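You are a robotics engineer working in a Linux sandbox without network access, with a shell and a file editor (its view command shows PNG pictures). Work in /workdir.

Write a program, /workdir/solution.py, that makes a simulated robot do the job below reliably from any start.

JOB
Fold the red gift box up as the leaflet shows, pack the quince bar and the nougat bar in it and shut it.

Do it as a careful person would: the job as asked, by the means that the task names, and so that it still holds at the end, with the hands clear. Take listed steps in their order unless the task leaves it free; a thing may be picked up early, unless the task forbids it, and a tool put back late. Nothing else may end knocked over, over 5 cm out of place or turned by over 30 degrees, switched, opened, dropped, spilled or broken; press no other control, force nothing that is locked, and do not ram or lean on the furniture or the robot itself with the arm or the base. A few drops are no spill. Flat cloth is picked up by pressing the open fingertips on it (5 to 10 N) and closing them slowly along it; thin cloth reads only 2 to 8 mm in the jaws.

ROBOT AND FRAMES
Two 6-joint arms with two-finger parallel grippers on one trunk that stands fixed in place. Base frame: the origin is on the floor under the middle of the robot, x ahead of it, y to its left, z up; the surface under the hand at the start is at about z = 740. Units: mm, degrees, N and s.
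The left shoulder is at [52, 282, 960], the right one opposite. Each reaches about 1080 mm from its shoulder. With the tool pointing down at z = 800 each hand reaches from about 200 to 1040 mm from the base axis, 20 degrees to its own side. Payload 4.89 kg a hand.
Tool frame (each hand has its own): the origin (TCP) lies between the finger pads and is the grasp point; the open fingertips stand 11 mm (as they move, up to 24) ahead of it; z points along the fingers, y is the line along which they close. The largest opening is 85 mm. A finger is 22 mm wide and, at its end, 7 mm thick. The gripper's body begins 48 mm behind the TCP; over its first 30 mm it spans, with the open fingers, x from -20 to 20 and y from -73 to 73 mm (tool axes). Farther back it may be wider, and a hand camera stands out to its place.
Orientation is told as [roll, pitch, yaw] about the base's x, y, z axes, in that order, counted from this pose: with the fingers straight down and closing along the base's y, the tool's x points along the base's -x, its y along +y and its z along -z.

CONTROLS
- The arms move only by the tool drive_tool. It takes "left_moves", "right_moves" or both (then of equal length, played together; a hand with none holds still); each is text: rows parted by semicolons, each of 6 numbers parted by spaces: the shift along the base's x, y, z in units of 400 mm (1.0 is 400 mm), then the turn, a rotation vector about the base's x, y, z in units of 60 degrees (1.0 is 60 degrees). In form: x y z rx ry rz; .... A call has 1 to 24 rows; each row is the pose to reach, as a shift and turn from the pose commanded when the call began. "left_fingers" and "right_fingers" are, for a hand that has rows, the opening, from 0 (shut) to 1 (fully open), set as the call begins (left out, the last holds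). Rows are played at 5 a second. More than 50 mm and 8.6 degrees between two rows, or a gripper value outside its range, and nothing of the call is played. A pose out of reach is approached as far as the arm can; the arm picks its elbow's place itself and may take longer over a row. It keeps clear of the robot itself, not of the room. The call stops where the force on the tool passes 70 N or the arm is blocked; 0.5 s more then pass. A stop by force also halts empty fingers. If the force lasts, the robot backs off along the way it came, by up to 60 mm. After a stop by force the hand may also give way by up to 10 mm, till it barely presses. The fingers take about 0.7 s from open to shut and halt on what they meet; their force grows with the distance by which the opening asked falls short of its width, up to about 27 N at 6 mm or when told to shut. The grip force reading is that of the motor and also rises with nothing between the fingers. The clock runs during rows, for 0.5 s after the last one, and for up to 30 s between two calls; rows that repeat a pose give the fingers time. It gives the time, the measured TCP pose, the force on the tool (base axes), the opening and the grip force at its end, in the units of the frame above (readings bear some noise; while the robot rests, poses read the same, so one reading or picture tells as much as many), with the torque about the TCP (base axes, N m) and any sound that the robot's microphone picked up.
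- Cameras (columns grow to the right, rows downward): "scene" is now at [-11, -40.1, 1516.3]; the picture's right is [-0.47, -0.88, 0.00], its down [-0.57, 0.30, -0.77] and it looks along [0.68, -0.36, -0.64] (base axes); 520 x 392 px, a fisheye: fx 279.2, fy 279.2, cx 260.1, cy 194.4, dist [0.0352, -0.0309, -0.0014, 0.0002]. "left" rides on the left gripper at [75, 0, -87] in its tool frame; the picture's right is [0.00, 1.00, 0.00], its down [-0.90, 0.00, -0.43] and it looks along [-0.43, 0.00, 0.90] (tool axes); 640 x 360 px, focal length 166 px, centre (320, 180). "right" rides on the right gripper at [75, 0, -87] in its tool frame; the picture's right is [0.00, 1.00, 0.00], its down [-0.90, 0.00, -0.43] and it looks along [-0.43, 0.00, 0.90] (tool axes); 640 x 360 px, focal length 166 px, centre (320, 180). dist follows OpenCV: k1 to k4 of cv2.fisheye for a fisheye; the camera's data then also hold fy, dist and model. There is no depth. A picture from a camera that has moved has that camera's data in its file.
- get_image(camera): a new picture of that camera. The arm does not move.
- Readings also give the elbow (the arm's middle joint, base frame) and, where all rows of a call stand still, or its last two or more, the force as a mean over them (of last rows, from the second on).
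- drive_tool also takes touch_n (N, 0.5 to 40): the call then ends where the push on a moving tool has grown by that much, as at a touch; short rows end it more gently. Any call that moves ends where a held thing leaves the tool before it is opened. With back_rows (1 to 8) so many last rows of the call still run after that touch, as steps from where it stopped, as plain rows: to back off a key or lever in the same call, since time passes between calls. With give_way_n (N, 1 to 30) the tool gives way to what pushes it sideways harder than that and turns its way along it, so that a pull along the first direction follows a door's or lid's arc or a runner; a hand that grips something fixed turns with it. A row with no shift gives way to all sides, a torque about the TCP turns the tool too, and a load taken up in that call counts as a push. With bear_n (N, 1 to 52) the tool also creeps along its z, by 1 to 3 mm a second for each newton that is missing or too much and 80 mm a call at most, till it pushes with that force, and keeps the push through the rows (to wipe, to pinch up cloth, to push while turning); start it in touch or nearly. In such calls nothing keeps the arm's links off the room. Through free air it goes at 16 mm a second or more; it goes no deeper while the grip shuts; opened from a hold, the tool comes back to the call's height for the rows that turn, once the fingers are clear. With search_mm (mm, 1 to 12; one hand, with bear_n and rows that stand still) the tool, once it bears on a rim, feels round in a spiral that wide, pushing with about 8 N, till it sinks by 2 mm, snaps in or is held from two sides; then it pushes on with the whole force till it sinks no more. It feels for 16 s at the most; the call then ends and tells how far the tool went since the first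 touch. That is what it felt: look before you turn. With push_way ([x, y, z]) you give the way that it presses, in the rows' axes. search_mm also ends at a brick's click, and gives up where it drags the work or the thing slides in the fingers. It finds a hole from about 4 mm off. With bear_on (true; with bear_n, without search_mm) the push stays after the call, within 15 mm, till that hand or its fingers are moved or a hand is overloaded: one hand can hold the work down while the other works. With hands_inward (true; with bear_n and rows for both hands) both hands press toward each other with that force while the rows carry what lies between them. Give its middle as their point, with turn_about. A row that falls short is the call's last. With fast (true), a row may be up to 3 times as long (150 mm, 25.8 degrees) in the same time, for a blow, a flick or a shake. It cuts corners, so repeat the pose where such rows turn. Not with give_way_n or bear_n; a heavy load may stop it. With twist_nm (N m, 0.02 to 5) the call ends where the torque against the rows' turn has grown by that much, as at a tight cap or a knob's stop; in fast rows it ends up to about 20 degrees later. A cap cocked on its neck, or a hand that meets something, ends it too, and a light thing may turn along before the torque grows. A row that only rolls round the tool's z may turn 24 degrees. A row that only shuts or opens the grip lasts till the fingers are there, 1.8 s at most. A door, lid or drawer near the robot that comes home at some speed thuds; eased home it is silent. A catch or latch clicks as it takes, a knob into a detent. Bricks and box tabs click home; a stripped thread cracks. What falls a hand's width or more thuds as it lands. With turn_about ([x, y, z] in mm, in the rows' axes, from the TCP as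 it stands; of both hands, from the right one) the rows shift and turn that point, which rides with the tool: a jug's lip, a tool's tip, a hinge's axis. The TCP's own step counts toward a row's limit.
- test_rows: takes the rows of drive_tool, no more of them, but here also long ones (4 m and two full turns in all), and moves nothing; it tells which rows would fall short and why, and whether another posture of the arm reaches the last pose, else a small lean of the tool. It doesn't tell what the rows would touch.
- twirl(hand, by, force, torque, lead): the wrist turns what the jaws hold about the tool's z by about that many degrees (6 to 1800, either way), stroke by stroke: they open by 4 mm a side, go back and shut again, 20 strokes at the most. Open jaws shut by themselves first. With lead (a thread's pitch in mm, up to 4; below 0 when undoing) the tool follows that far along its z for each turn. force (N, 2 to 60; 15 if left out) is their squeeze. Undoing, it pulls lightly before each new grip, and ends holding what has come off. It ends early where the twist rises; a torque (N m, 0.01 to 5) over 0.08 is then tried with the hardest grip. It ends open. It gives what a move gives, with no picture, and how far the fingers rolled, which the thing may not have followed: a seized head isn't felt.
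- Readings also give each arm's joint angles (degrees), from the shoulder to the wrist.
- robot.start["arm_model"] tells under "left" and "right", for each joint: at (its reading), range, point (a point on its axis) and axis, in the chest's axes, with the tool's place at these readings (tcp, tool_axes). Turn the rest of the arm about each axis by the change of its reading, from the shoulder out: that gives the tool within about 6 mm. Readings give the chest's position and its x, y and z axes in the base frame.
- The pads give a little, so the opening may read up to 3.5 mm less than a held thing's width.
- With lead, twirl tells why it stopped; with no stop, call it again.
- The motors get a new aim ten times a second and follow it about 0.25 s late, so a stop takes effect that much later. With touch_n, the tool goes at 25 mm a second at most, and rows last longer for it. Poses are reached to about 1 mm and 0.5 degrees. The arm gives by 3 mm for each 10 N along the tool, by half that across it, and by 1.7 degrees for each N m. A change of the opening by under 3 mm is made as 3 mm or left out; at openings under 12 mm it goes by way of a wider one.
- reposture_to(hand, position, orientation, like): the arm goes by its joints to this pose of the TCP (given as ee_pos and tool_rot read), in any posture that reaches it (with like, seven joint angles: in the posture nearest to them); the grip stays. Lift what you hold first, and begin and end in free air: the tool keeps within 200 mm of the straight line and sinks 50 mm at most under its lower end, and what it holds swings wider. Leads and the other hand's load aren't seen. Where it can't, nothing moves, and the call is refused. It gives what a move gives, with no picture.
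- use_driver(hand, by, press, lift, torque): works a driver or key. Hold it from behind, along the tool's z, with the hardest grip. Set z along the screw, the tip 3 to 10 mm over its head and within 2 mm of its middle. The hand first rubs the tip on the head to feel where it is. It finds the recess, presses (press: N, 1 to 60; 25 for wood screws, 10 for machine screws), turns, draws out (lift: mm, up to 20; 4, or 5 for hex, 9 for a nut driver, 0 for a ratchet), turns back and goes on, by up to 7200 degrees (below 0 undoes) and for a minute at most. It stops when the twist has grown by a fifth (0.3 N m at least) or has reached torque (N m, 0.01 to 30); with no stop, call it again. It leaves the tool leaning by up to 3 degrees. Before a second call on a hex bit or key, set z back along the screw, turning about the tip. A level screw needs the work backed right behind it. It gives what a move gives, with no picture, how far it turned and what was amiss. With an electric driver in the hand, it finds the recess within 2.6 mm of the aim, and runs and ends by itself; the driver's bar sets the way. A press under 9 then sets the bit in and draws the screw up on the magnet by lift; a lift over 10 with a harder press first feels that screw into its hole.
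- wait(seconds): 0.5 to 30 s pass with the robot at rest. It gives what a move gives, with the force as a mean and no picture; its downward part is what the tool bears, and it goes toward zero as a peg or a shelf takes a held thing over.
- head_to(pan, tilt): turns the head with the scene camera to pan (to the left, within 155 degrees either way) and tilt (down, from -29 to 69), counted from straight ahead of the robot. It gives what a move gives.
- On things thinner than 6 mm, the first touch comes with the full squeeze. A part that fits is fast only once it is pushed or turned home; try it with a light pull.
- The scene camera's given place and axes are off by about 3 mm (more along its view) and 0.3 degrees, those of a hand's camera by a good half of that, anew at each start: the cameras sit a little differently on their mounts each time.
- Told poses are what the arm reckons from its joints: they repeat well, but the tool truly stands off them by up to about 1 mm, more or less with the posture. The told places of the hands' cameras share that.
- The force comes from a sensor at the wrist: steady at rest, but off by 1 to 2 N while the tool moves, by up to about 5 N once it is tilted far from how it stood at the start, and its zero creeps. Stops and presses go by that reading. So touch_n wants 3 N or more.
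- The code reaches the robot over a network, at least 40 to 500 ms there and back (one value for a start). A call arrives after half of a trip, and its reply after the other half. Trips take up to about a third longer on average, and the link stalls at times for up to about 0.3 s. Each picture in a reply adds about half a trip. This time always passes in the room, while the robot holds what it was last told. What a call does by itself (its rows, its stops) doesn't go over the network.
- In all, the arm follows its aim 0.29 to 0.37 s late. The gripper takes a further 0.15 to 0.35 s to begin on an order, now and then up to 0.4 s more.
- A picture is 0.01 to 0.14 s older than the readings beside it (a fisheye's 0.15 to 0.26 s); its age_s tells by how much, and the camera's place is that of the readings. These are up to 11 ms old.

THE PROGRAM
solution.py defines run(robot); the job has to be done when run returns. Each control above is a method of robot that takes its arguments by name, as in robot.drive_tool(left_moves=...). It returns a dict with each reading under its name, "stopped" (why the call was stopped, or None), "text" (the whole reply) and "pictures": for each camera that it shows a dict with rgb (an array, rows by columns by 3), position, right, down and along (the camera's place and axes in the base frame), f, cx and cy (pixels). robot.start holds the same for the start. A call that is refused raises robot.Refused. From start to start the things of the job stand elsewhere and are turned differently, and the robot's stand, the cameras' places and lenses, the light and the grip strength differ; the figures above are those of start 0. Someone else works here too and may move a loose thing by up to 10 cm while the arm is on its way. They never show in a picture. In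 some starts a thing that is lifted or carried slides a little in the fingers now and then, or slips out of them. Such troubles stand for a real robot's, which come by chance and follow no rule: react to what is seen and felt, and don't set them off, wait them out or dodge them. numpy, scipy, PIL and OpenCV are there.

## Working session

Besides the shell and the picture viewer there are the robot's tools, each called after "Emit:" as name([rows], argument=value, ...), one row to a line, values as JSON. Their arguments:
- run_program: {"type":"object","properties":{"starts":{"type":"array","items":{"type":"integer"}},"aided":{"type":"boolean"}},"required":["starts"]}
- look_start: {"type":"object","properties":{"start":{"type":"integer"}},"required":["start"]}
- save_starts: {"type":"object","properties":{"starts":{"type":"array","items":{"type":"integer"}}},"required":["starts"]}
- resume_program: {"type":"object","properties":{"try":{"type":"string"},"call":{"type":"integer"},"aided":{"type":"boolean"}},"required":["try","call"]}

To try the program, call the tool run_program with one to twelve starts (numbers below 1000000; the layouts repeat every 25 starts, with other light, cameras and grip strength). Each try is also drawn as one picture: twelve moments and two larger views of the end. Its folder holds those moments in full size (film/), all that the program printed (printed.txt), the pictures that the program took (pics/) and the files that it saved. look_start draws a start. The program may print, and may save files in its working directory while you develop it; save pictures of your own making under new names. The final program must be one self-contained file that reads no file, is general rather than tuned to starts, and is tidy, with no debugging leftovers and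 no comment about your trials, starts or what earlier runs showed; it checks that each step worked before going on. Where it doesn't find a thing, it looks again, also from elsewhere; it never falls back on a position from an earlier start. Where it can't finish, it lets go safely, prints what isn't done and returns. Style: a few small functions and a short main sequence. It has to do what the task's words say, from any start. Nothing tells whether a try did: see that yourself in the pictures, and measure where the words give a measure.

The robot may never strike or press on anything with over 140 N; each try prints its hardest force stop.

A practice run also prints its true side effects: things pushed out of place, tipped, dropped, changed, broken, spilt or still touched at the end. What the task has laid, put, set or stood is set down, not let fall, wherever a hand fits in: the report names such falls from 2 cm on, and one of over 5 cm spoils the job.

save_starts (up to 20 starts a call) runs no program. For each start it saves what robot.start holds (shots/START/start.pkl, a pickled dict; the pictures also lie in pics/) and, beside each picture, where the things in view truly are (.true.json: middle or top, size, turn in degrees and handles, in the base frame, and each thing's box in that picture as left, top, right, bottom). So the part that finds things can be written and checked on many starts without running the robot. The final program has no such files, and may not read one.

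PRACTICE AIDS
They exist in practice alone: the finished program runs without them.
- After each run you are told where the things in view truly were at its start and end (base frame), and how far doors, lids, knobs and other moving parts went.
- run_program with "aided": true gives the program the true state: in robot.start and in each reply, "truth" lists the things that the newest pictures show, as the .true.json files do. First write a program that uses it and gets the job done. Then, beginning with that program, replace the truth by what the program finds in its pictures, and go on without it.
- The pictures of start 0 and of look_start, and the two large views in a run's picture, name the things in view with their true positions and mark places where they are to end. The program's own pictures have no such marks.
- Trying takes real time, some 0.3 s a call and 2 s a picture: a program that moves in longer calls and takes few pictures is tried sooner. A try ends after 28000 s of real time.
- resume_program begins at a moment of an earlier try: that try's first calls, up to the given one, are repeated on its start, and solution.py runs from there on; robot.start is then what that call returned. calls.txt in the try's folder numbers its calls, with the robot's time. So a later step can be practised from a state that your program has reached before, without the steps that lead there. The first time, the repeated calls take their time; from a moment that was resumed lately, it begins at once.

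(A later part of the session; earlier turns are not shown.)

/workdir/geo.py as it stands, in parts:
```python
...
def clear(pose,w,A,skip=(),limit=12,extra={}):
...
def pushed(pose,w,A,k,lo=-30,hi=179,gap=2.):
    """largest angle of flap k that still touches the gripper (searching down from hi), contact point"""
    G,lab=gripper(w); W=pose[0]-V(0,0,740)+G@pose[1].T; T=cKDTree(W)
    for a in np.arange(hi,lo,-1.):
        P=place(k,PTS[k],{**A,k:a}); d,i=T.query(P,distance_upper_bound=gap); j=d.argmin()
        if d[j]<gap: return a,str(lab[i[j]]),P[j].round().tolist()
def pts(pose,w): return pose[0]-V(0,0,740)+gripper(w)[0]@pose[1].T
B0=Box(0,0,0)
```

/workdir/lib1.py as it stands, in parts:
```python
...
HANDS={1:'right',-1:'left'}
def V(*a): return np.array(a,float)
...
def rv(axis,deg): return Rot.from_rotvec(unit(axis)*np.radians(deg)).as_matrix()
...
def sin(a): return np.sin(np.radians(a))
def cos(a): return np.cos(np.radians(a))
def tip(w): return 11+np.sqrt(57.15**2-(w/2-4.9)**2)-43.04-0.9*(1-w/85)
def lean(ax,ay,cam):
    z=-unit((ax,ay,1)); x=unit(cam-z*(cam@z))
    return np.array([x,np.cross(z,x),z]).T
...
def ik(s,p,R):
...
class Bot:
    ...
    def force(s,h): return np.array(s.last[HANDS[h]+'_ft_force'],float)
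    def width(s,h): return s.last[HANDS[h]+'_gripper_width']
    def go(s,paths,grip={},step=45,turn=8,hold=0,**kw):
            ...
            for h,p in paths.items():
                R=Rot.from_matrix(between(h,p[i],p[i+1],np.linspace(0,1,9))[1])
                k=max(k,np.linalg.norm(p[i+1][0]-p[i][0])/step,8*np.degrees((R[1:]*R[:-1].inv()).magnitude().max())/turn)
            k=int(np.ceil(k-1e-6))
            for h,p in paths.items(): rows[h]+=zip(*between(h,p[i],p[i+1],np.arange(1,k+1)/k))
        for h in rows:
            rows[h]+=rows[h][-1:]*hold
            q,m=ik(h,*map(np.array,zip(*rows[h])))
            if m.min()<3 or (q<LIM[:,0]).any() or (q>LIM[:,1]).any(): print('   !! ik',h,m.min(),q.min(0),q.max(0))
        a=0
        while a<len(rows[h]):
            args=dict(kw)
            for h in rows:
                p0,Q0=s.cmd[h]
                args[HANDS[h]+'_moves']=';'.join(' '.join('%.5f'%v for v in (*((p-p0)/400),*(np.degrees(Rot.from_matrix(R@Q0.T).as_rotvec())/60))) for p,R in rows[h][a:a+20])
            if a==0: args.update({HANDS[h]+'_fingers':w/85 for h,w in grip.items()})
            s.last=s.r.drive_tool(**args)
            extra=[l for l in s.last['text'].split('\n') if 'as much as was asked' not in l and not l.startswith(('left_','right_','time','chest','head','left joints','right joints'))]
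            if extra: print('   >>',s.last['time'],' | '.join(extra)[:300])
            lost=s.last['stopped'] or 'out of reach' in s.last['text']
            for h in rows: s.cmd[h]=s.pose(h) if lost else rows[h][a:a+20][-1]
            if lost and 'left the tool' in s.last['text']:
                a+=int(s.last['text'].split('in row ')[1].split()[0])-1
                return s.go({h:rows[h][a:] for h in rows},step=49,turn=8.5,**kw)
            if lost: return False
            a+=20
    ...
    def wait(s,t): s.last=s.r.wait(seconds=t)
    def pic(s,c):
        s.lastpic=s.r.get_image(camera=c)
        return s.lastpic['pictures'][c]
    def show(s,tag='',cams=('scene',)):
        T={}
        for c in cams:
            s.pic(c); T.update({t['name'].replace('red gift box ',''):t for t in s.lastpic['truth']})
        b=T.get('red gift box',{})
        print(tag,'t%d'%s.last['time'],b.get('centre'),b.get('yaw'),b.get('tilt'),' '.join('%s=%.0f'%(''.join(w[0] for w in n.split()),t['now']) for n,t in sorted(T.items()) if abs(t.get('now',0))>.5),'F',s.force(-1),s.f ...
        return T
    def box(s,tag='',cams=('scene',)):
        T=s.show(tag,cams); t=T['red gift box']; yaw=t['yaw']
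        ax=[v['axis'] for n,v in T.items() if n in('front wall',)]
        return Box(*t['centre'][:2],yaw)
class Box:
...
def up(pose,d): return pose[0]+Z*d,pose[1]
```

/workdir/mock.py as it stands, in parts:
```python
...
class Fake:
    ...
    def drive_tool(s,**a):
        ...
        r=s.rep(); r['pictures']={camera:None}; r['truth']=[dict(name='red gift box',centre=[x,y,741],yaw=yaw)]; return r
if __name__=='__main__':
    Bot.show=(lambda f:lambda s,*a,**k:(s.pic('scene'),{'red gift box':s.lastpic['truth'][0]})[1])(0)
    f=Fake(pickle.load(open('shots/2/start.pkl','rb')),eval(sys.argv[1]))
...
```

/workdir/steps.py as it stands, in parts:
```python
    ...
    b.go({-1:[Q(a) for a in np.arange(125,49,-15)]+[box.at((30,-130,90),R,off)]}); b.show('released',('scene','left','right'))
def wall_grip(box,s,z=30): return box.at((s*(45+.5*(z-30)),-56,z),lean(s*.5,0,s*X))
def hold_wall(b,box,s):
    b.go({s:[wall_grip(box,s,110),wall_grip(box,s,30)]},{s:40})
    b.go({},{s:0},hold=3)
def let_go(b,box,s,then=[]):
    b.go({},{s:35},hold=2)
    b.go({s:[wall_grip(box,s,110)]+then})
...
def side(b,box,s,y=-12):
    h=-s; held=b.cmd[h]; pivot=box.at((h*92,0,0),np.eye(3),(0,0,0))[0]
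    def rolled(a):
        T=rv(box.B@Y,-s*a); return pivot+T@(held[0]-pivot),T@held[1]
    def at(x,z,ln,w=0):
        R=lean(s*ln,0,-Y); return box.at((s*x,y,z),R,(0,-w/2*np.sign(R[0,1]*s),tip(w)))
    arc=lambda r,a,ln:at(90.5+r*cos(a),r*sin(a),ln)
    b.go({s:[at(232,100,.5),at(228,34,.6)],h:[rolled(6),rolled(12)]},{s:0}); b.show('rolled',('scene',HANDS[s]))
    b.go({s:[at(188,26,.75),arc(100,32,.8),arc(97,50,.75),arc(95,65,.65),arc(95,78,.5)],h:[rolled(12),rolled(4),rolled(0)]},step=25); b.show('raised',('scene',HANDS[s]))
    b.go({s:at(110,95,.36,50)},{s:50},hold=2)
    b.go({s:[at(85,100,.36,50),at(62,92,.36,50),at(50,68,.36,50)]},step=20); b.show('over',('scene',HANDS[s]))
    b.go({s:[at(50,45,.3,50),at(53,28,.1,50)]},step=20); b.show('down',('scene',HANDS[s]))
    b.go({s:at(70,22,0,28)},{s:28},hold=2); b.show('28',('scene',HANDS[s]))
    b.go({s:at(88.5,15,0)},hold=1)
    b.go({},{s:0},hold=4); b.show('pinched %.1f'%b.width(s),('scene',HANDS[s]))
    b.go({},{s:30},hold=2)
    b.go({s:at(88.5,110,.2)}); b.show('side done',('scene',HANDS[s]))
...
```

View /workdir/v/a.png

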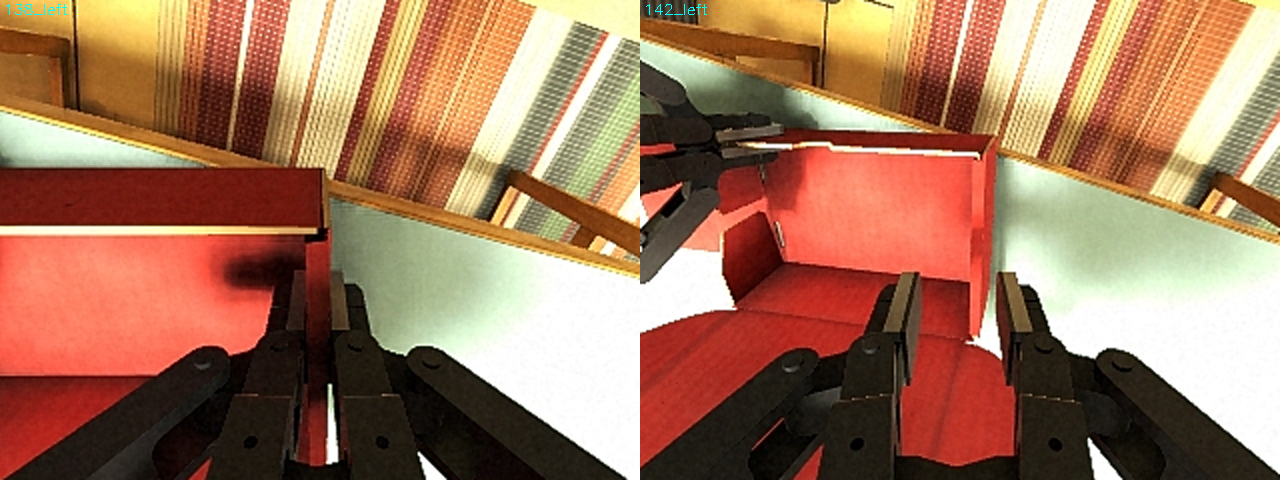

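```bash
cd /workdir && cat >> steps.py <<'EOF'
def pack(b,box,c,yaw,w,h,x):
    s=1
    def grip(c,yaw,z):
        B=rv(Z,yaw); R=B@lean(0,-.2,-Y); return V(c[0],c[1],z)-R@V(0,0,tip(w)),R
    yaw=min((yaw-90,yaw+90),key=lambda a:abs(ik(s,*grip(c,a,760))[0][5]-ik(s,*grip(box.c,box.yaw,760))[0][5]))
    b.go({s:[up(b.cmd[s],40),grip(c,yaw,860),grip(c,yaw,780)]},{s:w+20})
    b.go({s:grip(c,yaw,754)},step=12,hold=1)
    b.go({},{s:w-4},hold=3); print('gripped',b.width(s),b.last['right_finger_force'])
    d=box.at((x,2,0),np.eye(3),(0,0,0))[0]; f=box.at((x,-25,0),np.eye(3),(0,0,0))[0]
    b.go({s:[grip(c,yaw,850),grip(f,box.yaw,850),grip(d,box.yaw,820)]}); print('carried',b.width(s),b.force(s))
    b.go({s:grip(d,box.yaw,762)},step=20); b.go({s:grip(d,box.yaw,748)},step=6,hold=1); print('down',b.force(s))
    b.go({},{s:w+6},hold=2)
    b.go({s:[grip(d,box.yaw,800),grip(f,box.yaw,860)]})
    T=b.show('packed',('scene','right')); print([(n,box.B.T@(T[n]['centre']-box.c),T[n]['yaw']) for n in T if 'bar' in n])
def tuck_pose(box,s,a,x=60,r=37):
    T=rv(X,a); R=T@np.array([Z,-s*Y,-s*X]).T; R[:,1]=np.cross(R[:,2],R[:,0])
    return box.at(V(s*x,56,170.5)+T@V(0,0,r),R)
def tuck(b,box,s,end=148):
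    P=lambda *a:tuck_pose(box,s,*a)
    b.go({s:[P(0,125),P(0)]},{s:40})
    b.go({},{s:0},hold=3); b.show('tuck held')
    b.go({s:[P(a) for a in np.linspace(0,end,7)[1:]]},hold=1); b.show('tuck bent',('scene',HANDS[s]))
    b.go({s:[P(a) for a in np.linspace(end,85,3)[1:]]})
    b.go({},{s:25},hold=2)
    b.go({s:P(85,160)}); b.show('tuck rest',('scene',HANDS[s]))
def wing_pose(box,s,x,y,w=55): return box.at((s*x,y+w/2,112),lean(s*1.43,0,s*X),(0,0,tip(w)))
WING_PATH=[(120,62),(112,40),(98,28),(78,24),(54,28)]
def wing(b,box,s):
    P=lambda *a:wing_pose(box,s,*a)
    b.go({s:[P(175,30),P(165,84),P(120,84)]},{s:55})
    b.go({s:[P(*p) for p in WING_PATH]},step=20); b.show('wing over',('scene',HANDS[s]))
    b.go({s:P(54,54.5,0)},{s:0},hold=4); b.show('wing pinched %.1f'%b.width(s),('scene',HANDS[s]))
    b.go({},{s:55},hold=2)
    b.go({s:[P(80,26),P(140,26)]}); b.show('wing rest',('scene',HANDS[s]))
def press_pose(box,s,z): return box.at((s*87.5,-8,z),lean(s*.58,0,s*X),(-11,0,tip(50)))
def straddle(box,phi,tilt,w,a=34,lift=0):
    R=rv(X,tilt)@lean(0,0,X); e,n=V(0,-sin(phi),cos(phi)),V(0,cos(phi),sin(phi))
    return box.at(V(10,56,61)+(109.5-a)*e+(1+lift)*n,R,(0,w/2*np.sign(R[1,1]),tip(w)))
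def lid(b,box):
    b.go({-1:[press_pose(box,-1,110),press_pose(box,-1,72)]},{-1:50})
    b.go({-1:press_pose(box,-1,59)},step=5,hold=1); print('press',b.force(-1))
    P=lambda *a,**k:straddle(box,*a,**k)
    b.go({1:[up(b.cmd[1],130),up(P(0,-25,70,lift=15),70),P(0,-25,70,lift=15)]},{1:70})
    b.go({1:[P(p,t,70) for p,t in((5,-20),(20,-10),(35,5),(48,18))]},step=20); b.show('lid 48',('scene','right','left'))
    b.go({1:P(48,17,35)},{1:35},hold=3); b.show('squeezed',('scene','right','left'))
    b.go({1:[P(p,p-31,35) for p in(55,62,69)]},step=10,hold=1); b.show('entered',('scene','right','left'))
    b.go({1:[P(72,15,35),P(76,-10,35)]},step=10); b.show('turned',('scene','right','left'))
    for p in(85,90,94):
        b.go({1:P(p,-12,35)},step=8,hold=1); b.show('lid %d'%p,('scene','right')); print(b.last['text'][-150:] if 'click' in b.last['text'] else '')
    b.go({1:up(b.cmd[1],80)},step=15); b.show('let go',('scene','right','left'))
    b.go({-1:up(b.cmd[-1],80)}); b.wait(5); b.show('end',('scene','right','left'))
EOF
cat > g1.py <<'EOF'
from geo import *
exec(open('steps.py').read())
T=dict(fw=90,bw=90,**{k+n:90 for k in('fe','be','ow','wt','iw') for n in 'LR'})
H={'holder':pts(wall_grip(B0,1,35),2)}
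print('tuck')
for a in (0,45,90,120,140,148,155):
    print(a,clear(tuck_pose(B0,-1,a),2,{**T,'tuck':a},('tuck',),limit=14,extra=H))
print('out',clear(tuck_pose(B0,-1,85),25,{**T,'tuck':85},limit=14,extra=H))
T['tuck']=85
print('wing')
for p in [(175,30),(165,84),(120,84)]+WING_PATH:
    P=wing_pose(B0,-1,*p); print(p,pushed(P,55,T,'wL',hi=150,lo=-3),clear(P,55,T,('wL',),limit=14,extra=H))
print(clear(wing_pose(B0,-1,54,54.5,0),2,{**T,'wL':175},('wL','lid'),limit=14,extra=H))
T.update(wL=98,wR=98); H={'holder':pts(press_pose(B0,-1,64),50)}
print('press',[clear(press_pose(B0,-1,64),50,{**T,'lid':l},('owL','wtL','iwL','feL','beL')) for l in(0,30,60,90)])
for p,t,w in((0,-25,70),(5,-20,70),(20,-10,70),(35,5,70),(48,18,70),(48,17,35),(62,31,35),(69,38,35),(72,15,35),(76,-10,35),(90,-12,35)):
    P=straddle(B0,p,t,w); A={**T,'lid':p}; r=pushed(P,w,A,'tuck',hi=135,lo=80)
    print(p,t,w,r,pushed(P,w,T,'lid',hi=min(p+15,100),lo=-5),clear(P,w,A,('tuck','lid'),extra=H))
EOF
python3 g1.py | sed 's/np.float64//g'
```

```text
tuck
0 
45 
90 
120 wL:k+ 1
140 lid:f+ 6, wL:k+ 1
148 lid:f+ 3, wL:k+ 0
155 lid:f+ 1, wL:k+ 1
out tuck:f+ 12
wing
(175, 30) None 
(165, 84) None 
(120, 84) None 
(120, 62) ((12.0), 'f-', [-119.0, 48.0, 124.0]) 
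(112, 40) ((45.0), 'f-', [-109.0, 30.0, 124.0]) 
(98, 28) ((76.0), 'f-', [-91.0, 20.0, 119.0]) 
(78, 24) ((109.0), 'f-', [-72.0, 26.0, 119.0]) 
(54, 28) ((141.0), 'f-', [-50.0, 30.0, 119.0]) 

press ['', 'wL:f+ 9', 'lid:f+ 10, wL:f+ 7', 'lid:f+ 6, wL:f+ 6']
0 -25 70 None ((0.0), 'f-', [18.0, 56.0, 136.0]) 
5 -20 70 None ((5.0), 'f-', [3.0, 49.0, 136.0]) 
20 -10 70 ((81.0), 'f+', [17.0, -34.0, 153.0]) ((20.0), 'f-', [17.0, 30.0, 131.0]) 
35 5 70 ((81.0), 'f+', [17.0, -55.0, 127.0]) ((35.0), 'f-', [18.0, 13.0, 122.0]) 
48 18 70 ((81.0), 'f+', [17.0, -67.0, 100.0]) ((48.0), 'f-', [17.0, 0.0, 111.0]) 
48 17 35 ((119.0), 'f+', [6.0, -32.0, 105.0]) ((63.0), 'f+', [21.0, -42.0, 111.0]) 
62 31 35 ((119.0), 'f+', [6.0, -40.0, 82.0]) ((77.0), 'f+', [21.0, -51.0, 86.0]) 
69 38 35 ((119.0), 'f+', [6.0, -42.0, 70.0]) ((84.0), 'f+', [21.0, -53.0, 72.0]) fw:f+ 4
72 15 35 ((108.0), 'f+', [6.0, -48.0, 75.0]) ((83.0), 'f+', [11.0, -53.0, 74.0]) 
76 -10 35 ((135.0), 'f+', [14.0, -50.0, 87.0]) ((77.0), 'f+', [21.0, -51.0, 86.0]) 
90 -12 35 None ((91.0), 'f-', [2.0, -14.0, 60.0]) fw:f+ 9
```

```bash
cd /workdir && python3 - <<'EOF'
s=open('steps.py').read()
s=s.replace("def tuck_pose(box,s,a,x=60,r=37):","def tuck_pose(box,s,a,x=63,r=38):").replace("def tuck(b,box,s,end=148):","def tuck(b,box,s,end=116):").replace("np.linspace(end,85,3)","np.linspace(end,62,3)").replace("P(85,160)","P(62,160)")
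a=s.index("def straddle(")
s=s[:a]+'''def straddle(box,phi,tilt,w,a=29,lift=0):
    R=rv(X,tilt)@lean(0,0,X); e,n=V(0,-sin(phi),cos(phi)),V(0,cos(phi),sin(phi))
    return box.at(V(25,56,61)+(109.5-a)*e+(1+lift)*n,R,(0,w/2*np.sign(R[1,1]),tip(w)))
SQUEEZE=[(40,-18,56),(44,-2,48),(48,13,40),(52,27,33)]
def lid(b,box):
    b.go({-1:[press_pose(box,-1,110),press_pose(box,-1,72)]},{-1:50})
    b.go({-1:press_pose(box,-1,59)},step=5,hold=1); print('press',b.force(-1))
    P=lambda *a,**k:straddle(box,*a,**k)
    b.go({1:[up(b.cmd[1],100),up(P(0,-22,85,lift=12),90),P(0,-22,85,lift=12)]},{1:85})
    b.go({1:[P(p,-22,85) for p in(5,20,34)]},step=20); b.show('lid 34',('scene','right','left'))
    for k in SQUEEZE:
        b.go({1:P(*k)},{1:k[2]},hold=1); b.show('squeezed',('scene','right','left'))
    b.go({1:[P(p,p-25,33) for p in(60,68)]},step=10,hold=1); b.show('entered',('scene','right','left'))
    b.go({1:[P(71,15,33),P(75,-18,33)]},step=10); b.show('turned',('scene','right','left'))
    for p in(85,90,94):
        b.go({1:P(p,-15,33)},step=8,hold=1); b.show('lid %d'%p,('scene','right'))
    b.go({1:up(b.cmd[1],80)},step=15); b.show('let go',('scene','right','left'))
    b.go({-1:up(b.cmd[-1],80)}); b.wait(5); b.show('end',('scene','right','left'))
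'''
s=s.replace("b.go({},{s:0},hold=4); b.show('pinched %.1f'","b.go({},{s:0},hold=4); print([l[:150] for l in b.last['text'].split('\\n') if not l.startswith(('left_','right_'))],[k for k in b.last if k[:4] not in('left','righ')]); b.show('pinched %.1f'")
s=s.replace("def wall_grip(box,s,z=30)","def wall_grip(box,s,z=33)").replace("wall_grip(box,s,30)]","wall_grip(box,s)]")
open('steps.py','w').write(s)
s=open('lib1.py').read()
s=s.replace("''.join(w[0] for w in n.split()),t['now']) for n,t in sorted(T.items()) if abs(t.get('now',0))>.5)","''.join(w[0] for w in n.split()),t['now']) for n,t in sorted(T.items()) if min(abs(t.get('now',0)),abs(t.get('now',0)-90))>2.5 or n in('lid','tuck flap'))")
open('lib1.py','w').write(s)
s=open('mock.py').read()
s=s.replace("{'red gift box':s.lastpic['truth'][0]}","{'red gift box':s.lastpic['truth'][0]}").replace("if __name__","if __name__")
open('mock.py','w').write(s)
EOF
cat > m2.py <<'EOF'
def run(robot):
    b=Bot(robot)
    box=Box(660,140,-120)
    hold_wall(b,box,-1); let_go(b,box,1)
    side(b,box,1)
    let_go(b,box,-1,[box.at((-170,-90,180),lean(0,0,-X))])
    pack(b,box,(464,-151),179,40,18,-27)
    pack(b,box,(458,-235),172,36,17,30)
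    hold_wall(b,box,1)
    tuck(b,box,-1)
    wing(b,box,-1)
    hold_wall(b,box,-1); let_go(b,box,1)
    wing(b,box,1)
    let_go(b,box,-1)
    lid(b,box)
EOF
cat lib1.py steps.py m2.py > solution.py; python3 mock.py "[(660,140,-120)]" "bx=Box(660,140,-120); f.p={'right':wall_grip(bx,1),'left':bx.at((-88,-12,110),lean(-.2,0,-Y))}" | grep -v "^\[\|gripped\|carried\|down"
cat > g1.py <<'EOF'
from geo import *
exec(open('steps.py').read())
T=dict(fw=90,bw=90,**{k+n:90 for k in('fe','be','ow','wt','iw') for n in 'LR'})
print(clear(tuck_pose(B0,-1,116),2,{**T,'tuck':116},('tuck',),limit=14))
T.update(wL=98,wR=98); H={'holder':pts(press_pose(B0,-1,64),50)}
for p,t,w in [(0,-22,85),(20,-22,85),(34,-22,85)]+SQUEEZE+[(68,43,33),(71,15,33),(75,-18,33),(90,-15,33)]:
    P=straddle(B0,p,t,w); A={**T,'lid':p}; r=pushed(P,w,A,'tuck',hi=135,lo=50)
    print(p,t,w,r,clear(P,w,A,('tuck','lid'),extra=H))
EOF
python3 g1.py | sed 's/np.float64//g'; tail -1 runs/024_start2/calls.txt
```

```text
   !! ik -1 -68.42635537669673 [ -11.2   23.3    0.    -6.2   37.9 -117.2] [  0.5  84.   90.3 108.8  97.1   0. ]
   !! ik -1 13.717060822560029 [  -9.6   67.2   21.     4.7   38.  -116. ] [ -8.   73.6  39.  377.2  39.6  -6.4]
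   !! ik -1 41.55379865830628 [  -9.6   67.3   36.7   16.7   39.4 -109.2] [ -9.4  68.8  39.  376.5  39.6 -62. ]
   !! ik -1 41.55379865830628 [ -9.4  67.3  36.7 374.1  39.4 -62. ] [ -9.4  67.3  36.7 374.1  39.4 -62. ]
   !! ik -1 -11.075667582191272 [-14.6  71.4   0.  355.3  41.2 -62. ] [-11.2  85.3  28.4 369.8  44.6 -62. ]
   !! ik -1 -27.89011235589328 [ -14.    62.9    0.    -2.8   46.2 -146.7] [ -5.9  85.2  39.2  59.   54.4 -67.7]
press [0. 0. 0.]
calls 72 time 144.0
wL:k+ 1
0 -22 85 None 
20 -22 85 None 
34 -22 85 None 
40 -18 56 ((59.0), 'f+', [22.0, -49.0, 139.0]) 
44 -2 48 ((81.0), 'f+', [36.0, -49.0, 120.0]) 
48 13 40 ((101.0), 'f+', [21.0, -41.0, 108.0]) 
52 27 33 ((118.0), 'f+', [22.0, -35.0, 99.0]) 
68 43 33 ((118.0), 'f+', [22.0, -42.0, 72.0]) fw:f+ 5
71 15 33 ((98.0), 'f+', [22.0, -50.0, 82.0]) 
75 -18 33 None 
90 -15 33 None fw:f+ 10
119 191.5 s get_image
```

```bash
cd /workdir && sed -i "s/    side(b,box,1)/    side(b,box,1)\n    box=Box(650,70,-98); b.go({1:box.at((200,-40,150),lean(0,0,-Y)),-1:wall_grip(box,-1)},step=25,turn=6)/" m2.py && sed -i 's/(q<LIM\[:,0\]).any() or (q>LIM\[:,1\]).any()/((q-LIM[:,0])%360>LIM[:,1]-LIM[:,0]).any()/' lib1.py && cat lib1.py steps.py m2.py > solution.py; python3 mock.py "[(660,140,-120)]" "bx=Box(660,140,-120); f.p={'right':wall_grip(bx,1),'left':bx.at((-88,-12,110),lean(-.2,0,-Y))}" | grep -v "^\[\|gripped\|carried\|down"
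```

```text
press [0. 0. 0.]
calls 73 time 145.0
```

Emit:
resume_program(try="runs/024_start2", call=119, aided=true)

```text
start 2: the program ran to its end; ended at 373 s after 143 calls; force stops 0; side effects: quince bar was dropped, not set down; quince bar was let fall 7 cm into its place; picture: runs/025_start2/film.png
truly, at the start (base frame, mm): red gift box middle [707.0, 56.0, 741.0], turned -102.0 degrees; quince bar middle [464.0, -151.0, 757.0], turned 179.0 degrees; red gift box inside top [711.0, 55.0, 742.0], turned -102.0 degrees; nougat bar middle [458.0, -235.0, 756.0], turned 172.0 degrees; red gift box left front ear middle [649.0, 184.0, 741.0], turned to -0.0 degrees (shut 90.0, open 0.0); red gift box left wall top middle [740.0, 206.0, 741.0], turned to 0.0 degrees (shut 90.0, open 0.0); red gift box left inner wall middle [747.0, 237.0, 741.0], turned to 0.0 degrees (shut 90.0, open 0.0); red gift box left outer wall middle [734.0, 174.0, 741.0], turned to -0.0 degrees (shut 90.0, open 0.0); red gift box front wall middle [624.0, 74.0, 741.0], turned to 0.0 degrees (shut 90.0, open 0.0); sweets board middle [461.0, -193.0, 744.0], turned 176.0 degrees; red gift box left back ear middle [814.0, 148.0, 741.0], turned to 0.0 degrees (shut 90.0, open 0.0); red gift box right front ear middle [601.0, -36.0, 741.0], turned to -0.0 degrees (shut 90.0, open 0.0); red gift box right inner wall middle [668.0, -125.0, 741.0], turned to 0.0 degrees (shut 90.0, open 0.0); red gift box back wall middle [792.0, 37.0, 741.0], turned to -0.0 degrees (shut 90.0, open 0.0); red gift box right wall top middle [674.0, -94.0, 741.0], turned to 0.0 degrees (shut 90.0, open 0.0); red gift box right outer wall middle [681.0, -62.0, 741.0], turned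 to -0.0 degrees (shut 90.0, open 0.0)
truly, at the end (base frame, mm): red gift box middle [685.0, 63.0, 741.0], turned -78.0 degrees; quince bar middle [463.0, -150.0, 757.0], turned 179.0 degrees; red gift box tuck flap middle [625.0, 50.0, 855.0], turned to 50.9 degrees (shut 90.0, open 0.0); red gift box left lid wing middle [664.0, 142.0, 814.0], turned to 93.3 degrees (shut 90.0, open 0.0); red gift box left wall top middle [666.0, 150.0, 801.0], turned to 85.5 degrees (shut 90.0, open 0.0); red gift box lid middle [694.0, 65.0, 832.0], turned to 55.0 degrees (shut 90.0, open 0.0); red gift box left outer wall middle [666.0, 152.0, 771.0], turned to 89.6 degrees (shut 90.0, open 0.0); red gift box front wall middle [631.0, 51.0, 771.0], turned to 91.1 degrees (shut 90.0, open 0.0); red gift box right lid wing middle [698.0, -17.0, 814.0], turned to 93.9 degrees (shut 90.0, open 0.0); red gift box right wall top middle [703.0, -24.0, 801.0], turned to 84.2 degrees (shut 90.0, open 0.0); red gift box right inner wall middle [703.0, -21.0, 772.0], turned to 95.1 degrees (shut 90.0, open 0.0); red gift box right outer wall middle [704.0, -26.0, 771.0], turned to 89.6 degrees (shut 90.0, open 0.0); red gift box back wall middle [739.0, 75.0, 771.0], turned to 90.7 degrees (shut 90.0, open 0.0); sweets board middle [461.0, -193.0, 744.0], turned 176.0 degrees
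truly, parts that move: red gift box left front ear turns from 90 (shut) to 0 (open) degrees: -0 at the start, -0 to 90 on the way, 89.5 at the end; red gift box left wall top turns from 90 (shut) to 0 (open) degrees: 0 at the start, 0 to 101.4 on the way, 85.5 at the end; red gift box left inner wall turns from 90 (shut) to 0 (open) degrees: 0 at the start, 0 to 103.1 on the way, 93.8 at the end; red gift box left outer wall turns from 90 (shut) to 0 (open) degrees: -0 at the start, -0 to 90.4 on the way, 89.6 at the end; red gift box front wall turns from 90 (shut) to 0 (open) degrees: 0 at the start, 0 to 91.6 on the way, 91.1 at the end; red gift box left back ear turns from 90 (shut) to 0 (open) degrees: 0 at the start, 0 to 90.8 on the way, 89.9 at the end; red gift box right front ear turns from 90 (shut) to 0 (open) degrees: -0 at the start, -0 to 90 on the way, 89.5 at the end; red gift box right inner wall turns from 90 (shut) to 0 (open) degrees: 0 at the start, -0.3 to 104.2 on the way, 95.1 at the end
t=83 l=5 riw=96 rwt=83 tf=115 F [-2.2  0.2 -1.6] [0.8 0.4 1. ]
tuck rest t292 [649.0, 69.0, 741.0] -98.0 0 bw=87 liw=96 llw=3 lwt=83 l=1 riw=96 rwt=83 F [-1.9  0.8 -1.5] [-0.2 -1.5  2.9]
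wing over t300 [649.0, 69.0, 741.0] -98.0 0 liw=96 llw=140 lwt=83 l=-0 riw=96 rwt=83 tf=60 F [-1.7  1.9 -0.7] [ 0.6 -1.3  0.5]
wing pinched 6.4 t302 [649.0, 69.0, 741.0] -98.0 0 liw=96 llw=172 lwt=83 l=1 riw=96 rwt=84 tf=60 F [-1.1  2.6 -0.7] [-0.1 -1.9  0.3]
wing rest t306 [649.0, 69.0, 741.0] -98.0 0 bw=84 liw=96 llw=94 lwt=83 l=0 riw=96 rwt=84 tf=60 F [-1.4  0.2 -1.1] [ 0.1 -1.1  0.8]
wing over t319 [650.0, 70.0, 741.0] -98.0 0 bw=86 liw=96 lwt=83 l=-0 riw=96 rlw=126 rwt=84 tf=60 F [-0.5  1.9 -0.3] [ 0.8 -2.8  1.5]
wing pinched 6.8 t322 [649.0, 69.0, 741.0] -98.0 0 liw=96 llw=93 lwt=83 l=0 riw=96 rlw=172 rwt=84 tf=60 F [-1.4  3.1 -0.6] [ 1.7 -3.   2.2]
wing rest t327 [650.0, 69.0, 741.0] -98.0 0 bw=84 liw=96 llw=93 lwt=83 l=-1 riw=96 rlw=94 rwt=84 F [-0.8  1.  -0.1] [ 0.7 -1.2  1.2]
press [-2.   1.4  7. ]
lid 34 t339 [683.0, 64.0, 741.0] -79.0 0 liw=94 llw=93 lwt=85 l=48 riw=96 rlw=94 rwt=84 tf=62 F [1.2 1.8 4.1] [-0.4 -0.7  2.5]
squeezed t341 [683.0, 64.0, 741.0] -79.0 0 llw=93 lwt=85 l=51 riw=96 rlw=94 rwt=84 tf=61 F [0.4 1.6 4.6] [-0.4 -0.6  1.8]
squeezed t343 [683.0, 64.0, 741.0] -79.0 0 fw=87 llw=93 lwt=85 l=53 riw=96 rlw=94 rwt=84 tf=61 F [0.3 1.5 4.7] [-1.   0.1  1.3]
squeezed t345 [683.0, 64.0, 741.0] -79.0 0 fw=87 llw=93 lwt=85 l=56 riw=95 rlw=94 rwt=84 tf=61 F [0.2 1.3 4.1] [-1.4 -0.2  1.6]
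squeezed t348 None None None fw=87 llw=93 lwt=85 l=62 riw=95 rlw=94 rwt=84 tf=62 F [0.2 1.1 4. ] [-1.6 -0.6  2. ]
entered t351 None None None fw=87 llw=93 lwt=85 l=71 riw=95 rlw=94 rwt=84 tf=65 F [0.3 1.1 4.1] [-0.5 -1.3  1.1]
turned t354 [685.0, 63.0, 741.0] -78.0 0 fw=87 llw=93 lwt=85 l=79 riw=95 rlw=94 rwt=84 tf=61 F [-0.7  1.   4.4] [-1.4  0.2  0.9]
lid 85 t357 [685.0, 63.0, 741.0] -78.0 0 fw=87 llw=93 lwt=85 l=87 riw=95 rlw=94 rwt=84 tf=52 F [-1.4  0.7  4.2] [-0.6  0.2  1.3]
lid 90 t359 [685.0, 63.0, 741.0] -78.0 0 llw=93 lwt=85 l=89 riw=95 rlw=94 rwt=84 tf=46 F [-1.3  0.9  4. ] [-1.  -1.3  3.3]
lid 94 t361 [685.0, 63.0, 741.0] -78.0 0 liw=94 llw=93 lwt=85 l=88 riw=95 rlw=94 rwt=84 tf=39 F [-1.4  1.   4.6] [-0.2 -2.7  6.3]
let go t363 [685.0, 63.0, 741.0] -78.0 0 liw=94 llw=93 lwt=86 l=55 riw=95 rlw=94 rwt=84 tf=51 F [-1.2  0.8  4.2] [ 0.6  0.7 -1. ]
end t371 [685.0, 63.0, 741.0] -78.0 0 llw=93 lwt=86 l=55 riw=95 rlw=94 rwt=84 tf=51 F [-0.9  1.2 -1.1] [ 0.7  0.3 -0.3]
```

```bash
cd /workdir && head -32 runs/025_start2/printed.txt | cut -c1-420
```

```text
rolled t204 [661.0, 141.0, 761.0] -120.0 13 bw=86 liw=96 llw=5 lwt=83 l=1 F [-1.3  0.7 -1. ] [ 0.1 -1.3  0.5]
raised t207 [660.0, 139.0, 742.0] -120.0 1 bw=86 liw=96 llw=5 lwt=83 riw=11 row=75 rwt=10 F [-0.1  1.2 -1.5] [ 0.  -2.2  0.6]
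over t211 [660.0, 139.0, 742.0] -120.0 0 bw=86 liw=96 lwt=83 riw=20 rwt=64 F [-0.1  1.6 -1.6] [ 0.3 -1.   1.6]
down t213 [660.0, 139.0, 742.0] -120.0 0 bw=86 liw=96 lwt=83 riw=31 rwt=103 F [-0.1  0.5 -2.1] [ 0.4 -0.1  1.9]
28 t215 [660.0, 139.0, 742.0] -120.0 1 bw=86 liw=96 lwt=83 riw=54 rwt=103 F [-0.8 -0.3 -1.2] [ 0.7  1.  -0.4]
['time: 220.2', "right joints allow a turn about the tool's z of: [110.0, -230.0]", 'chest position: [-0.1, -0.1, 959.8]', 'chest axes: [[1.0, 0.0, 0.0001], [0.0, 1.0, 0.0], [-0.0001, 0.0, 1.0]]', 'head pan, tilt: [8.6, 30.7]'] ['stopped', 'text', 'time', 'chest position', 'chest axes', 'head pan, tilt', 'truth', 'pictures']
pinched 6.4 t220 [661.0, 139.0, 741.0] -120.0 0 bw=86 liw=96 lwt=83 riw=104 rwt=76 F [-0.2  2.  -1. ] [-1.4 -0.8  6. ]
side done t224 [660.0, 139.0, 741.0] -120.0 0 liw=96 lwt=83 l=1 riw=97 rwt=82 F [-0.1  1.  -0.9] [-0.1 -0.4 -0.3]
gripped 40.0 23.1
   >> 239.4 stopped in row 6 (right hand): the held thing left the tool; the commanded pose is now the measured one
carried 36.0 [ 0.  -0.3 -0.1]
down [-0.2 -0.4  0.3]
packed t248 [649.0, 69.0, 741.0] -98.0 0 bw=86 liw=96 llw=5 lwt=83 l=1 riw=96 rwt=83 tf=-0 F [-0.5  0.7  0. ] [-0.4 -0.3 -0.2]
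[('quince bar', array([ 243.9, -154.6,   17. ]), 179.0), ('nougat bar', array([ 328.8, -147.7,   16. ]), 172.0)]
gripped 34.8 17.1
carried 34.8 [ 0.3 -0.1 -0.7]
down [-0.3 -0.3 -0.3]
packed t265 [650.0, 69.0, 741.0] -98.0 0 bw=86 liw=96 lwt=83 l=1 riw=96 rwt=83 tf=-0 F [ 0.1  0.7 -0.2] [ 0.4 -0.4 -0.9]
[('quince bar', array([ 243.9, -154.6,   17. ]), 179.0), ('nougat bar', array([30. ,  2.2, 10. ]), 172.0)]
tuck held t280 [649.0, 69.0, 741.0] -98.0 0 liw=96 llw=5 l=1 riw=96 rwt=83 tf=0 F [-1.8  0.5  2.7] [ 0.  -1.2  1.3]
tuck bent t285 [649.0, 69.0, 741.0] -98.0 0 liw=96 llw=3 lwt=83 l=5 riw=96 rwt=83 tf=115 F [-2.2  0.2 -1.6] [0.8 0.4 1. ]
tuck rest t292 [649.0, 69.0, 741.0] -98.0 0 bw=87 liw=96 llw=3 lwt=83 l=1 riw=96 rwt=83 F [-1.9  0.8 -1.5] [-0.2 -1.5  2.9]
wing over t300 [649.0, 69.0, 741.0] -98.0 0 liw=96 llw=140 lwt=83 l=-0 riw=96 rwt=83 tf=60 F [-1.7  1.9 -0.7] [ 0.6 -1.3  0.5]
wing pinched 6.4 t302 [649.0, 69.0, 741.0] -98.0 0 liw=96 llw=172 lwt=83 l=1 riw=96 rwt=84 tf=60 F [-1.1  2.6 -0.7] [-0.1 -1.9  0.3]
wing rest t306 [649.0, 69.0, 741.0] -98.0 0 bw=84 liw=96 llw=94 lwt=83 l=0 riw=96 rwt=84 tf=60 F [-1.4  0.2 -1.1] [ 0.1 -1.1  0.8]
wing over t319 [650.0, 70.0, 741.0] -98.0 0 bw=86 liw=96 lwt=83 l=-0 riw=96 rlw=126 rwt=84 tf=60 F [-0.5  1.9 -0.3] [ 0.8 -2.8  1.5]
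wing pinched 6.8 t322 [649.0, 69.0, 741.0] -98.0 0 liw=96 llw=93 lwt=83 l=0 riw=96 rlw=172 rwt=84 tf=60 F [-1.4  3.1 -0.6] [ 1.7 -3.   2.2]
wing rest t327 [650.0, 69.0, 741.0] -98.0 0 bw=84 liw=96 llw=93 lwt=83 l=-1 riw=96 rlw=94 rwt=84 F [-0.8  1.  -0.1] [ 0.7 -1.2  1.2]
press [-2.   1.4  7. ]
lid 34 t339 [683.0, 64.0, 741.0] -79.0 0 liw=94 llw=93 lwt=85 l=48 riw=96 rlw=94 rwt=84 tf=62 F [1.2 1.8 4.1] [-0.4 -0.7  2.5]
squeezed t341 [683.0, 64.0, 741.0] -79.0 0 llw=93 lwt=85 l=51 riw=96 rlw=94 rwt=84 tf=61 F [0.4 1.6 4.6] [-0.4 -0.6  1.8]
squeezed t343 [683.0, 64.0, 741.0] -79.0 0 fw=87 llw=93 lwt=85 l=53 riw=96 rlw=94 rwt=84 tf=61 F [0.3 1.5 4.7] [-1.   0.1  1.3]
```

View /workdir/runs/025_start2/film.png

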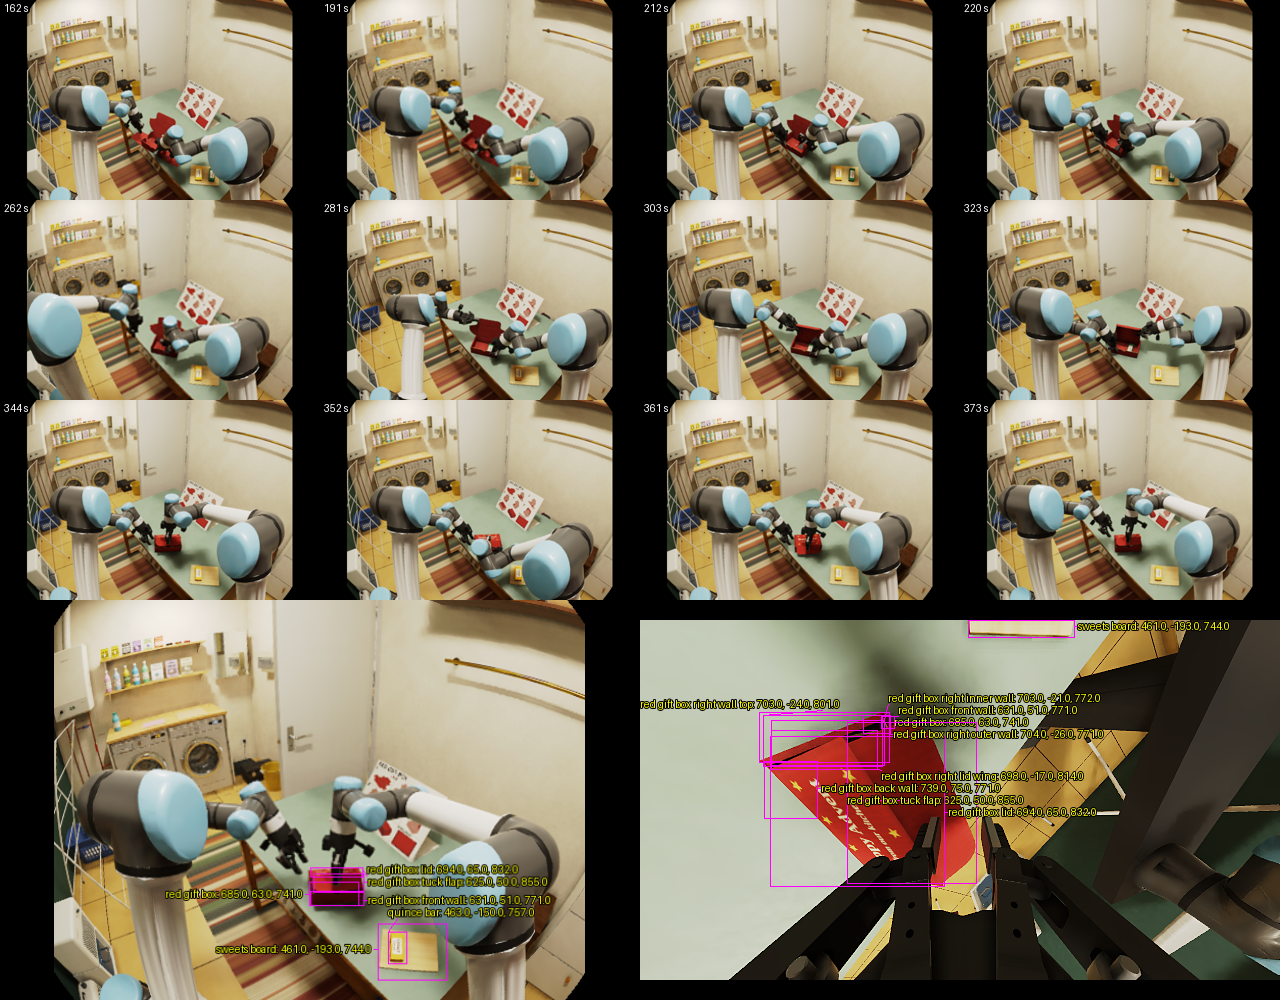

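```bash
cd /workdir
python3 - <<'EOF'
s=open('steps.py').read()
s=s.replace("up(P(0,-22,85,lift=12),90),P(0,-22,85,lift=12)]","up(P(0,-22,85,lift=60),100),P(0,-22,85,lift=32)]").replace("press_pose(box,-1,59)","press_pose(box,-1,56.5)")
open('steps.py','w').write(s)
s=open('lib1.py').read()
s=s.replace("        return s.lastpic['pictures'][c]","        s.sound(s.lastpic)\n        return s.lastpic['pictures'][c]\n    def sound(s,r):\n        for l in r['text'].split('\\n'):\n            if any(w in l for w in('click','thud','sound','heard')): print('   SOUND',l[:200])")
s=s.replace("            s.last=s.r.drive_tool(**args)\n","            s.last=s.r.drive_tool(**args); s.sound(s.last)\n")
open('lib1.py','w').write(s)
EOF
cat > m2.py <<'EOF'
def run(robot):
    b=Bot(robot)
    box=Box(650,70,-98)
    lid(b,box)
EOF
cat lib1.py steps.py m2.py > solution.py; awk '$2>325 && $2<336' runs/025_start2/calls.txt
```

```text
208 325.7 s drive_tool
209 327.1 s drive_tool
210 327.3 s get_image
211 327.7 s get_image
212 329.6 s drive_tool
213 330.9 s drive_tool
214 332.3 s drive_tool
215 333.9 s drive_tool
```

Emit:
resume_program(try="runs/025_start2", call=213, aided=true)

```text
start 2: the program ran to its end; ended at 376 s after 49 calls; force stops 1, the hardest at 70 N; side effects: none; picture: runs/026_start2/film.png
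truly, at the start (base frame, mm): red gift box middle [707.0, 56.0, 741.0], turned -102.0 degrees; quince bar middle [464.0, -151.0, 757.0], turned 179.0 degrees; red gift box inside top [711.0, 55.0, 742.0], turned -102.0 degrees; nougat bar middle [458.0, -235.0, 756.0], turned 172.0 degrees; red gift box left front ear middle [649.0, 184.0, 741.0], turned to -0.0 degrees (shut 90.0, open 0.0); red gift box left wall top middle [740.0, 206.0, 741.0], turned to 0.0 degrees (shut 90.0, open 0.0); red gift box left inner wall middle [747.0, 237.0, 741.0], turned to 0.0 degrees (shut 90.0, open 0.0); red gift box left outer wall middle [734.0, 174.0, 741.0], turned to -0.0 degrees (shut 90.0, open 0.0); red gift box front wall middle [624.0, 74.0, 741.0], turned to 0.0 degrees (shut 90.0, open 0.0); sweets board middle [461.0, -193.0, 744.0], turned 176.0 degrees; red gift box left back ear middle [814.0, 148.0, 741.0], turned to 0.0 degrees (shut 90.0, open 0.0); red gift box right front ear middle [601.0, -36.0, 741.0], turned to -0.0 degrees (shut 90.0, open 0.0); red gift box right inner wall middle [668.0, -125.0, 741.0], turned to 0.0 degrees (shut 90.0, open 0.0); red gift box back wall middle [792.0, 37.0, 741.0], turned to -0.0 degrees (shut 90.0, open 0.0); red gift box right wall top middle [674.0, -94.0, 741.0], turned to 0.0 degrees (shut 90.0, open 0.0); red gift box right outer wall middle [681.0, -62.0, 741.0], turned to -0.0 degrees (shut 90.0, open 0.0)
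truly, at the end (base frame, mm): red gift box middle [745.0, 26.0, 800.0], turned -71.0 degrees; quince bar middle [717.0, 190.0, 749.0], turned 169.0 degrees; red gift box inside top [746.0, 27.0, 796.0], turned -71.0 degrees; nougat bar middle [458.0, -235.0, 756.0], turned 172.0 degrees; red gift box left outer wall middle [744.0, 122.0, 804.0], turned to 89.6 degrees (shut 90.0, open 0.0); red gift box left wall top middle [773.0, 129.0, 805.0], turned to 88.5 degrees (shut 90.0, open 0.0); red gift box front wall middle [772.0, 33.0, 857.0], turned to 89.4 degrees (shut 90.0, open 0.0); red gift box left lid wing middle [823.0, 165.0, 744.0], turned to -8.2 degrees (shut 90.0, open 0.0); red gift box right front ear middle [800.0, -50.0, 830.0], turned to 89.5 degrees (shut 90.0, open 0.0); red gift box right inner wall middle [802.0, -45.0, 798.0], turned to 96.1 degrees (shut 90.0, open 0.0); red gift box right outer wall middle [803.0, -50.0, 798.0], turned to 89.6 degrees (shut 90.0, open 0.0); red gift box lid middle [855.0, 65.0, 744.0], turned to 0.7 degrees (shut 90.0, open 0.0); red gift box tuck flap middle [933.0, 92.0, 745.0], turned to -0.1 degrees (shut 90.0, open 0.0); sweets board middle [461.0, -193.0, 744.0], turned 176.0 degrees; red gift box right lid wing middle [891.0, -33.0, 742.0], turned to 0.9 degrees (shut 90.0, open 0.0)
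truly, parts that move: red gift box left front ear turns from 90 (shut) to 0 (open) degrees: -0 at the start, -0 to 89.5 on the way, 89.5 at the end; red gift box left wall top turns from 90 (shut) to 0 (open) degrees: 0 at the start, 0 to 88.5 on the way, 88.5 at the end; red gift box left inner wall turns from 90 (shut) to 0 (open) degrees: 0 at the start, 0 to 97.3 on the way, 91.9 at the end; red gift box left outer wall turns from 90 (shut) to 0 (open) degrees: -0 at the start, -0 to 89.8 on the way, 89.6 at the end; red gift box front wall turns from 90 (shut) to 0 (open) degrees: 0 at the start, 0 to 89.7 on the way, 89.4 at the end; red gift box left back ear turns from 90 (shut) to 0 (open) degrees: 0 at the start, 0 to 90 on the way, 89.5 at the end; red gift box right front ear turns from 90 (shut) to 0 (open) degrees: -0 at the start, -0 to 90 on the way, 89.5 at the end; red gift box right inner wall turns from 90 (shut) to 0 (open) degrees: 0 at the start, 0 to 104.2 on the way, 96.1 at the end
   >> 333.8 stops so far: 1, the hardest at 70 N
   >> 335.8 stops so far: 1, the hardest at 70 N
press [-0.8  1.  -1. ]
   !! ik 1 -12.916141394835677 [  7.5  37.3   0.   49.   37.6 -66.6] [ 22.4  68.4  84.3 148.5  79.4 -61.2]
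   >> 339.2 right hand out of reach, approached as far as the arm can: row 11 (row 11: joint 3 at its end (1 is at the shoulder); short by 2.0 mm and 3.0 degrees) | stops so far: 1, the hardest at 70 N
   >> 342.0 stops so far: 1, the hardest at 70 N
lid 34 t342 [745.0, 26.0, 800.0] -71.0 88 llw=-8 l=1 riw=96 rwt=83 tf=-0 F [-0.9  1.  -1.1] [1.3 0.2 0.1]
   >> 344.2 stops so far: 1, the hardest at 70 N
squeezed t344 [745.0, 26.0, 800.0] -71.0 88 llw=-8 l=1 riw=96 tf=-0 F [-0.7  1.7 -1.1] [ 0.4  0.1 -0.4]
   >> 346.6 stops so far: 1, the hardest at 70 N
squeezed t346 [745.0, 26.0, 800.0] -71.0 88 llw=-8 l=1 riw=96 tf=-0 F [-0.6  0.9 -1. ] [0.4 0.  0.2]
   >> 349.1 stops so far: 1, the hardest at 70 N
squeezed t349 [745.0, 26.0, 800.0] -71.0 88 llw=-8 l=1 riw=96 tf=-0 F [-0.5  1.1 -0.6] [ 0.4 -0.5 -0.1]
   >> 351.5 stops so far: 1, the hardest at 70 N
squeezed t351 [745.0, 26.0, 800.0] -71.0 88 llw=-8 l=1 riw=96 tf=-0 F [ 0.   1.2 -0.6] [ 0.3 -1.  -0.1]
   >> 354.3 stops so far: 1, the hardest at 70 N
entered t354 [745.0, 26.0, 800.0] -71.0 88 llw=-8 l=1 riw=96 tf=-0 F [-0.5  1.3 -0.3] [ 0.  -1.2  0.5]
   >> 357.9 stops so far: 1, the hardest at 70 N
turned t357 [745.0, 26.0, 800.0] -71.0 88 llw=-8 l=1 riw=96 tf=-0 F [-0.4  1.  -0.1] [ 0.4 -0.2  0. ]
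   >> 360.3 stops so far: 1, the hardest at 70 N
lid 85 t360 [745.0, 26.0, 800.0] -71.0 88 llw=-8 l=1 riw=96 tf=-0 F [-0.4  1.  -0.4] [0.7 0.2 0.4]
   >> 362.1 stops so far: 1, the hardest at 70 N
lid 90 t362 [745.0, 26.0, 800.0] -71.0 88 llw=-8 l=1 riw=96 tf=-0 F [-0.4  1.1 -0.3] [ 0.5 -0.2 -0.6]
   >> 364.0 stops so far: 1, the hardest at 70 N
lid 94 t364 [745.0, 26.0, 800.0] -71.0 88 llw=-8 l=1 tf=-0 F [-0.7  1.2 -0.3] [0.7 0.3 0.2]
   >> 366.7 stops so far: 1, the hardest at 70 N
let go t366 [745.0, 26.0, 800.0] -71.0 88 llw=-8 l=1 riw=96 tf=-0 F [-0.6  1.  -0.5] [ 0.6  0.1 -0.7]
   >> 368.8 stops so far: 1, the hardest at 70 N
end t374 [745.0, 26.0, 800.0] -71.0 88 llw=-8 l=1 riw=96 tf=-0 F [-1.   1.2 -1.2] [ 0.7  0.1 -0.5]
```

```bash
cd /workdir
sed -i "s/if 'as much as was asked' not in l and/if 'as much as was asked' not in l and 'so far' not in l and/" lib1.py
cat > m2.py <<'EOF'
def run(robot):
    b=Bot(robot)
    box=Box(650,70,-98)
    pack(b,box,(464,-151),179,40,18,-27)
    hold_wall(b,box,1)
    tuck(b,box,-1)
    wing(b,box,-1)
    hold_wall(b,box,-1); let_go(b,box,1)
    wing(b,box,1)
    let_go(b,box,-1)
    lid(b,box)
EOF
cat lib1.py steps.py m2.py > solution.py; awk '$2>223 && $2<236' runs/025_start2/calls.txt
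```

```text
144 223.3 s drive_tool
145 224.7 s drive_tool
146 224.9 s get_image
147 225.2 s get_image
148 227.8 s drive_tool
149 229.8 s drive_tool
150 231.8 s drive_tool
151 234.1 s drive_tool
152 235.7 s drive_tool
```

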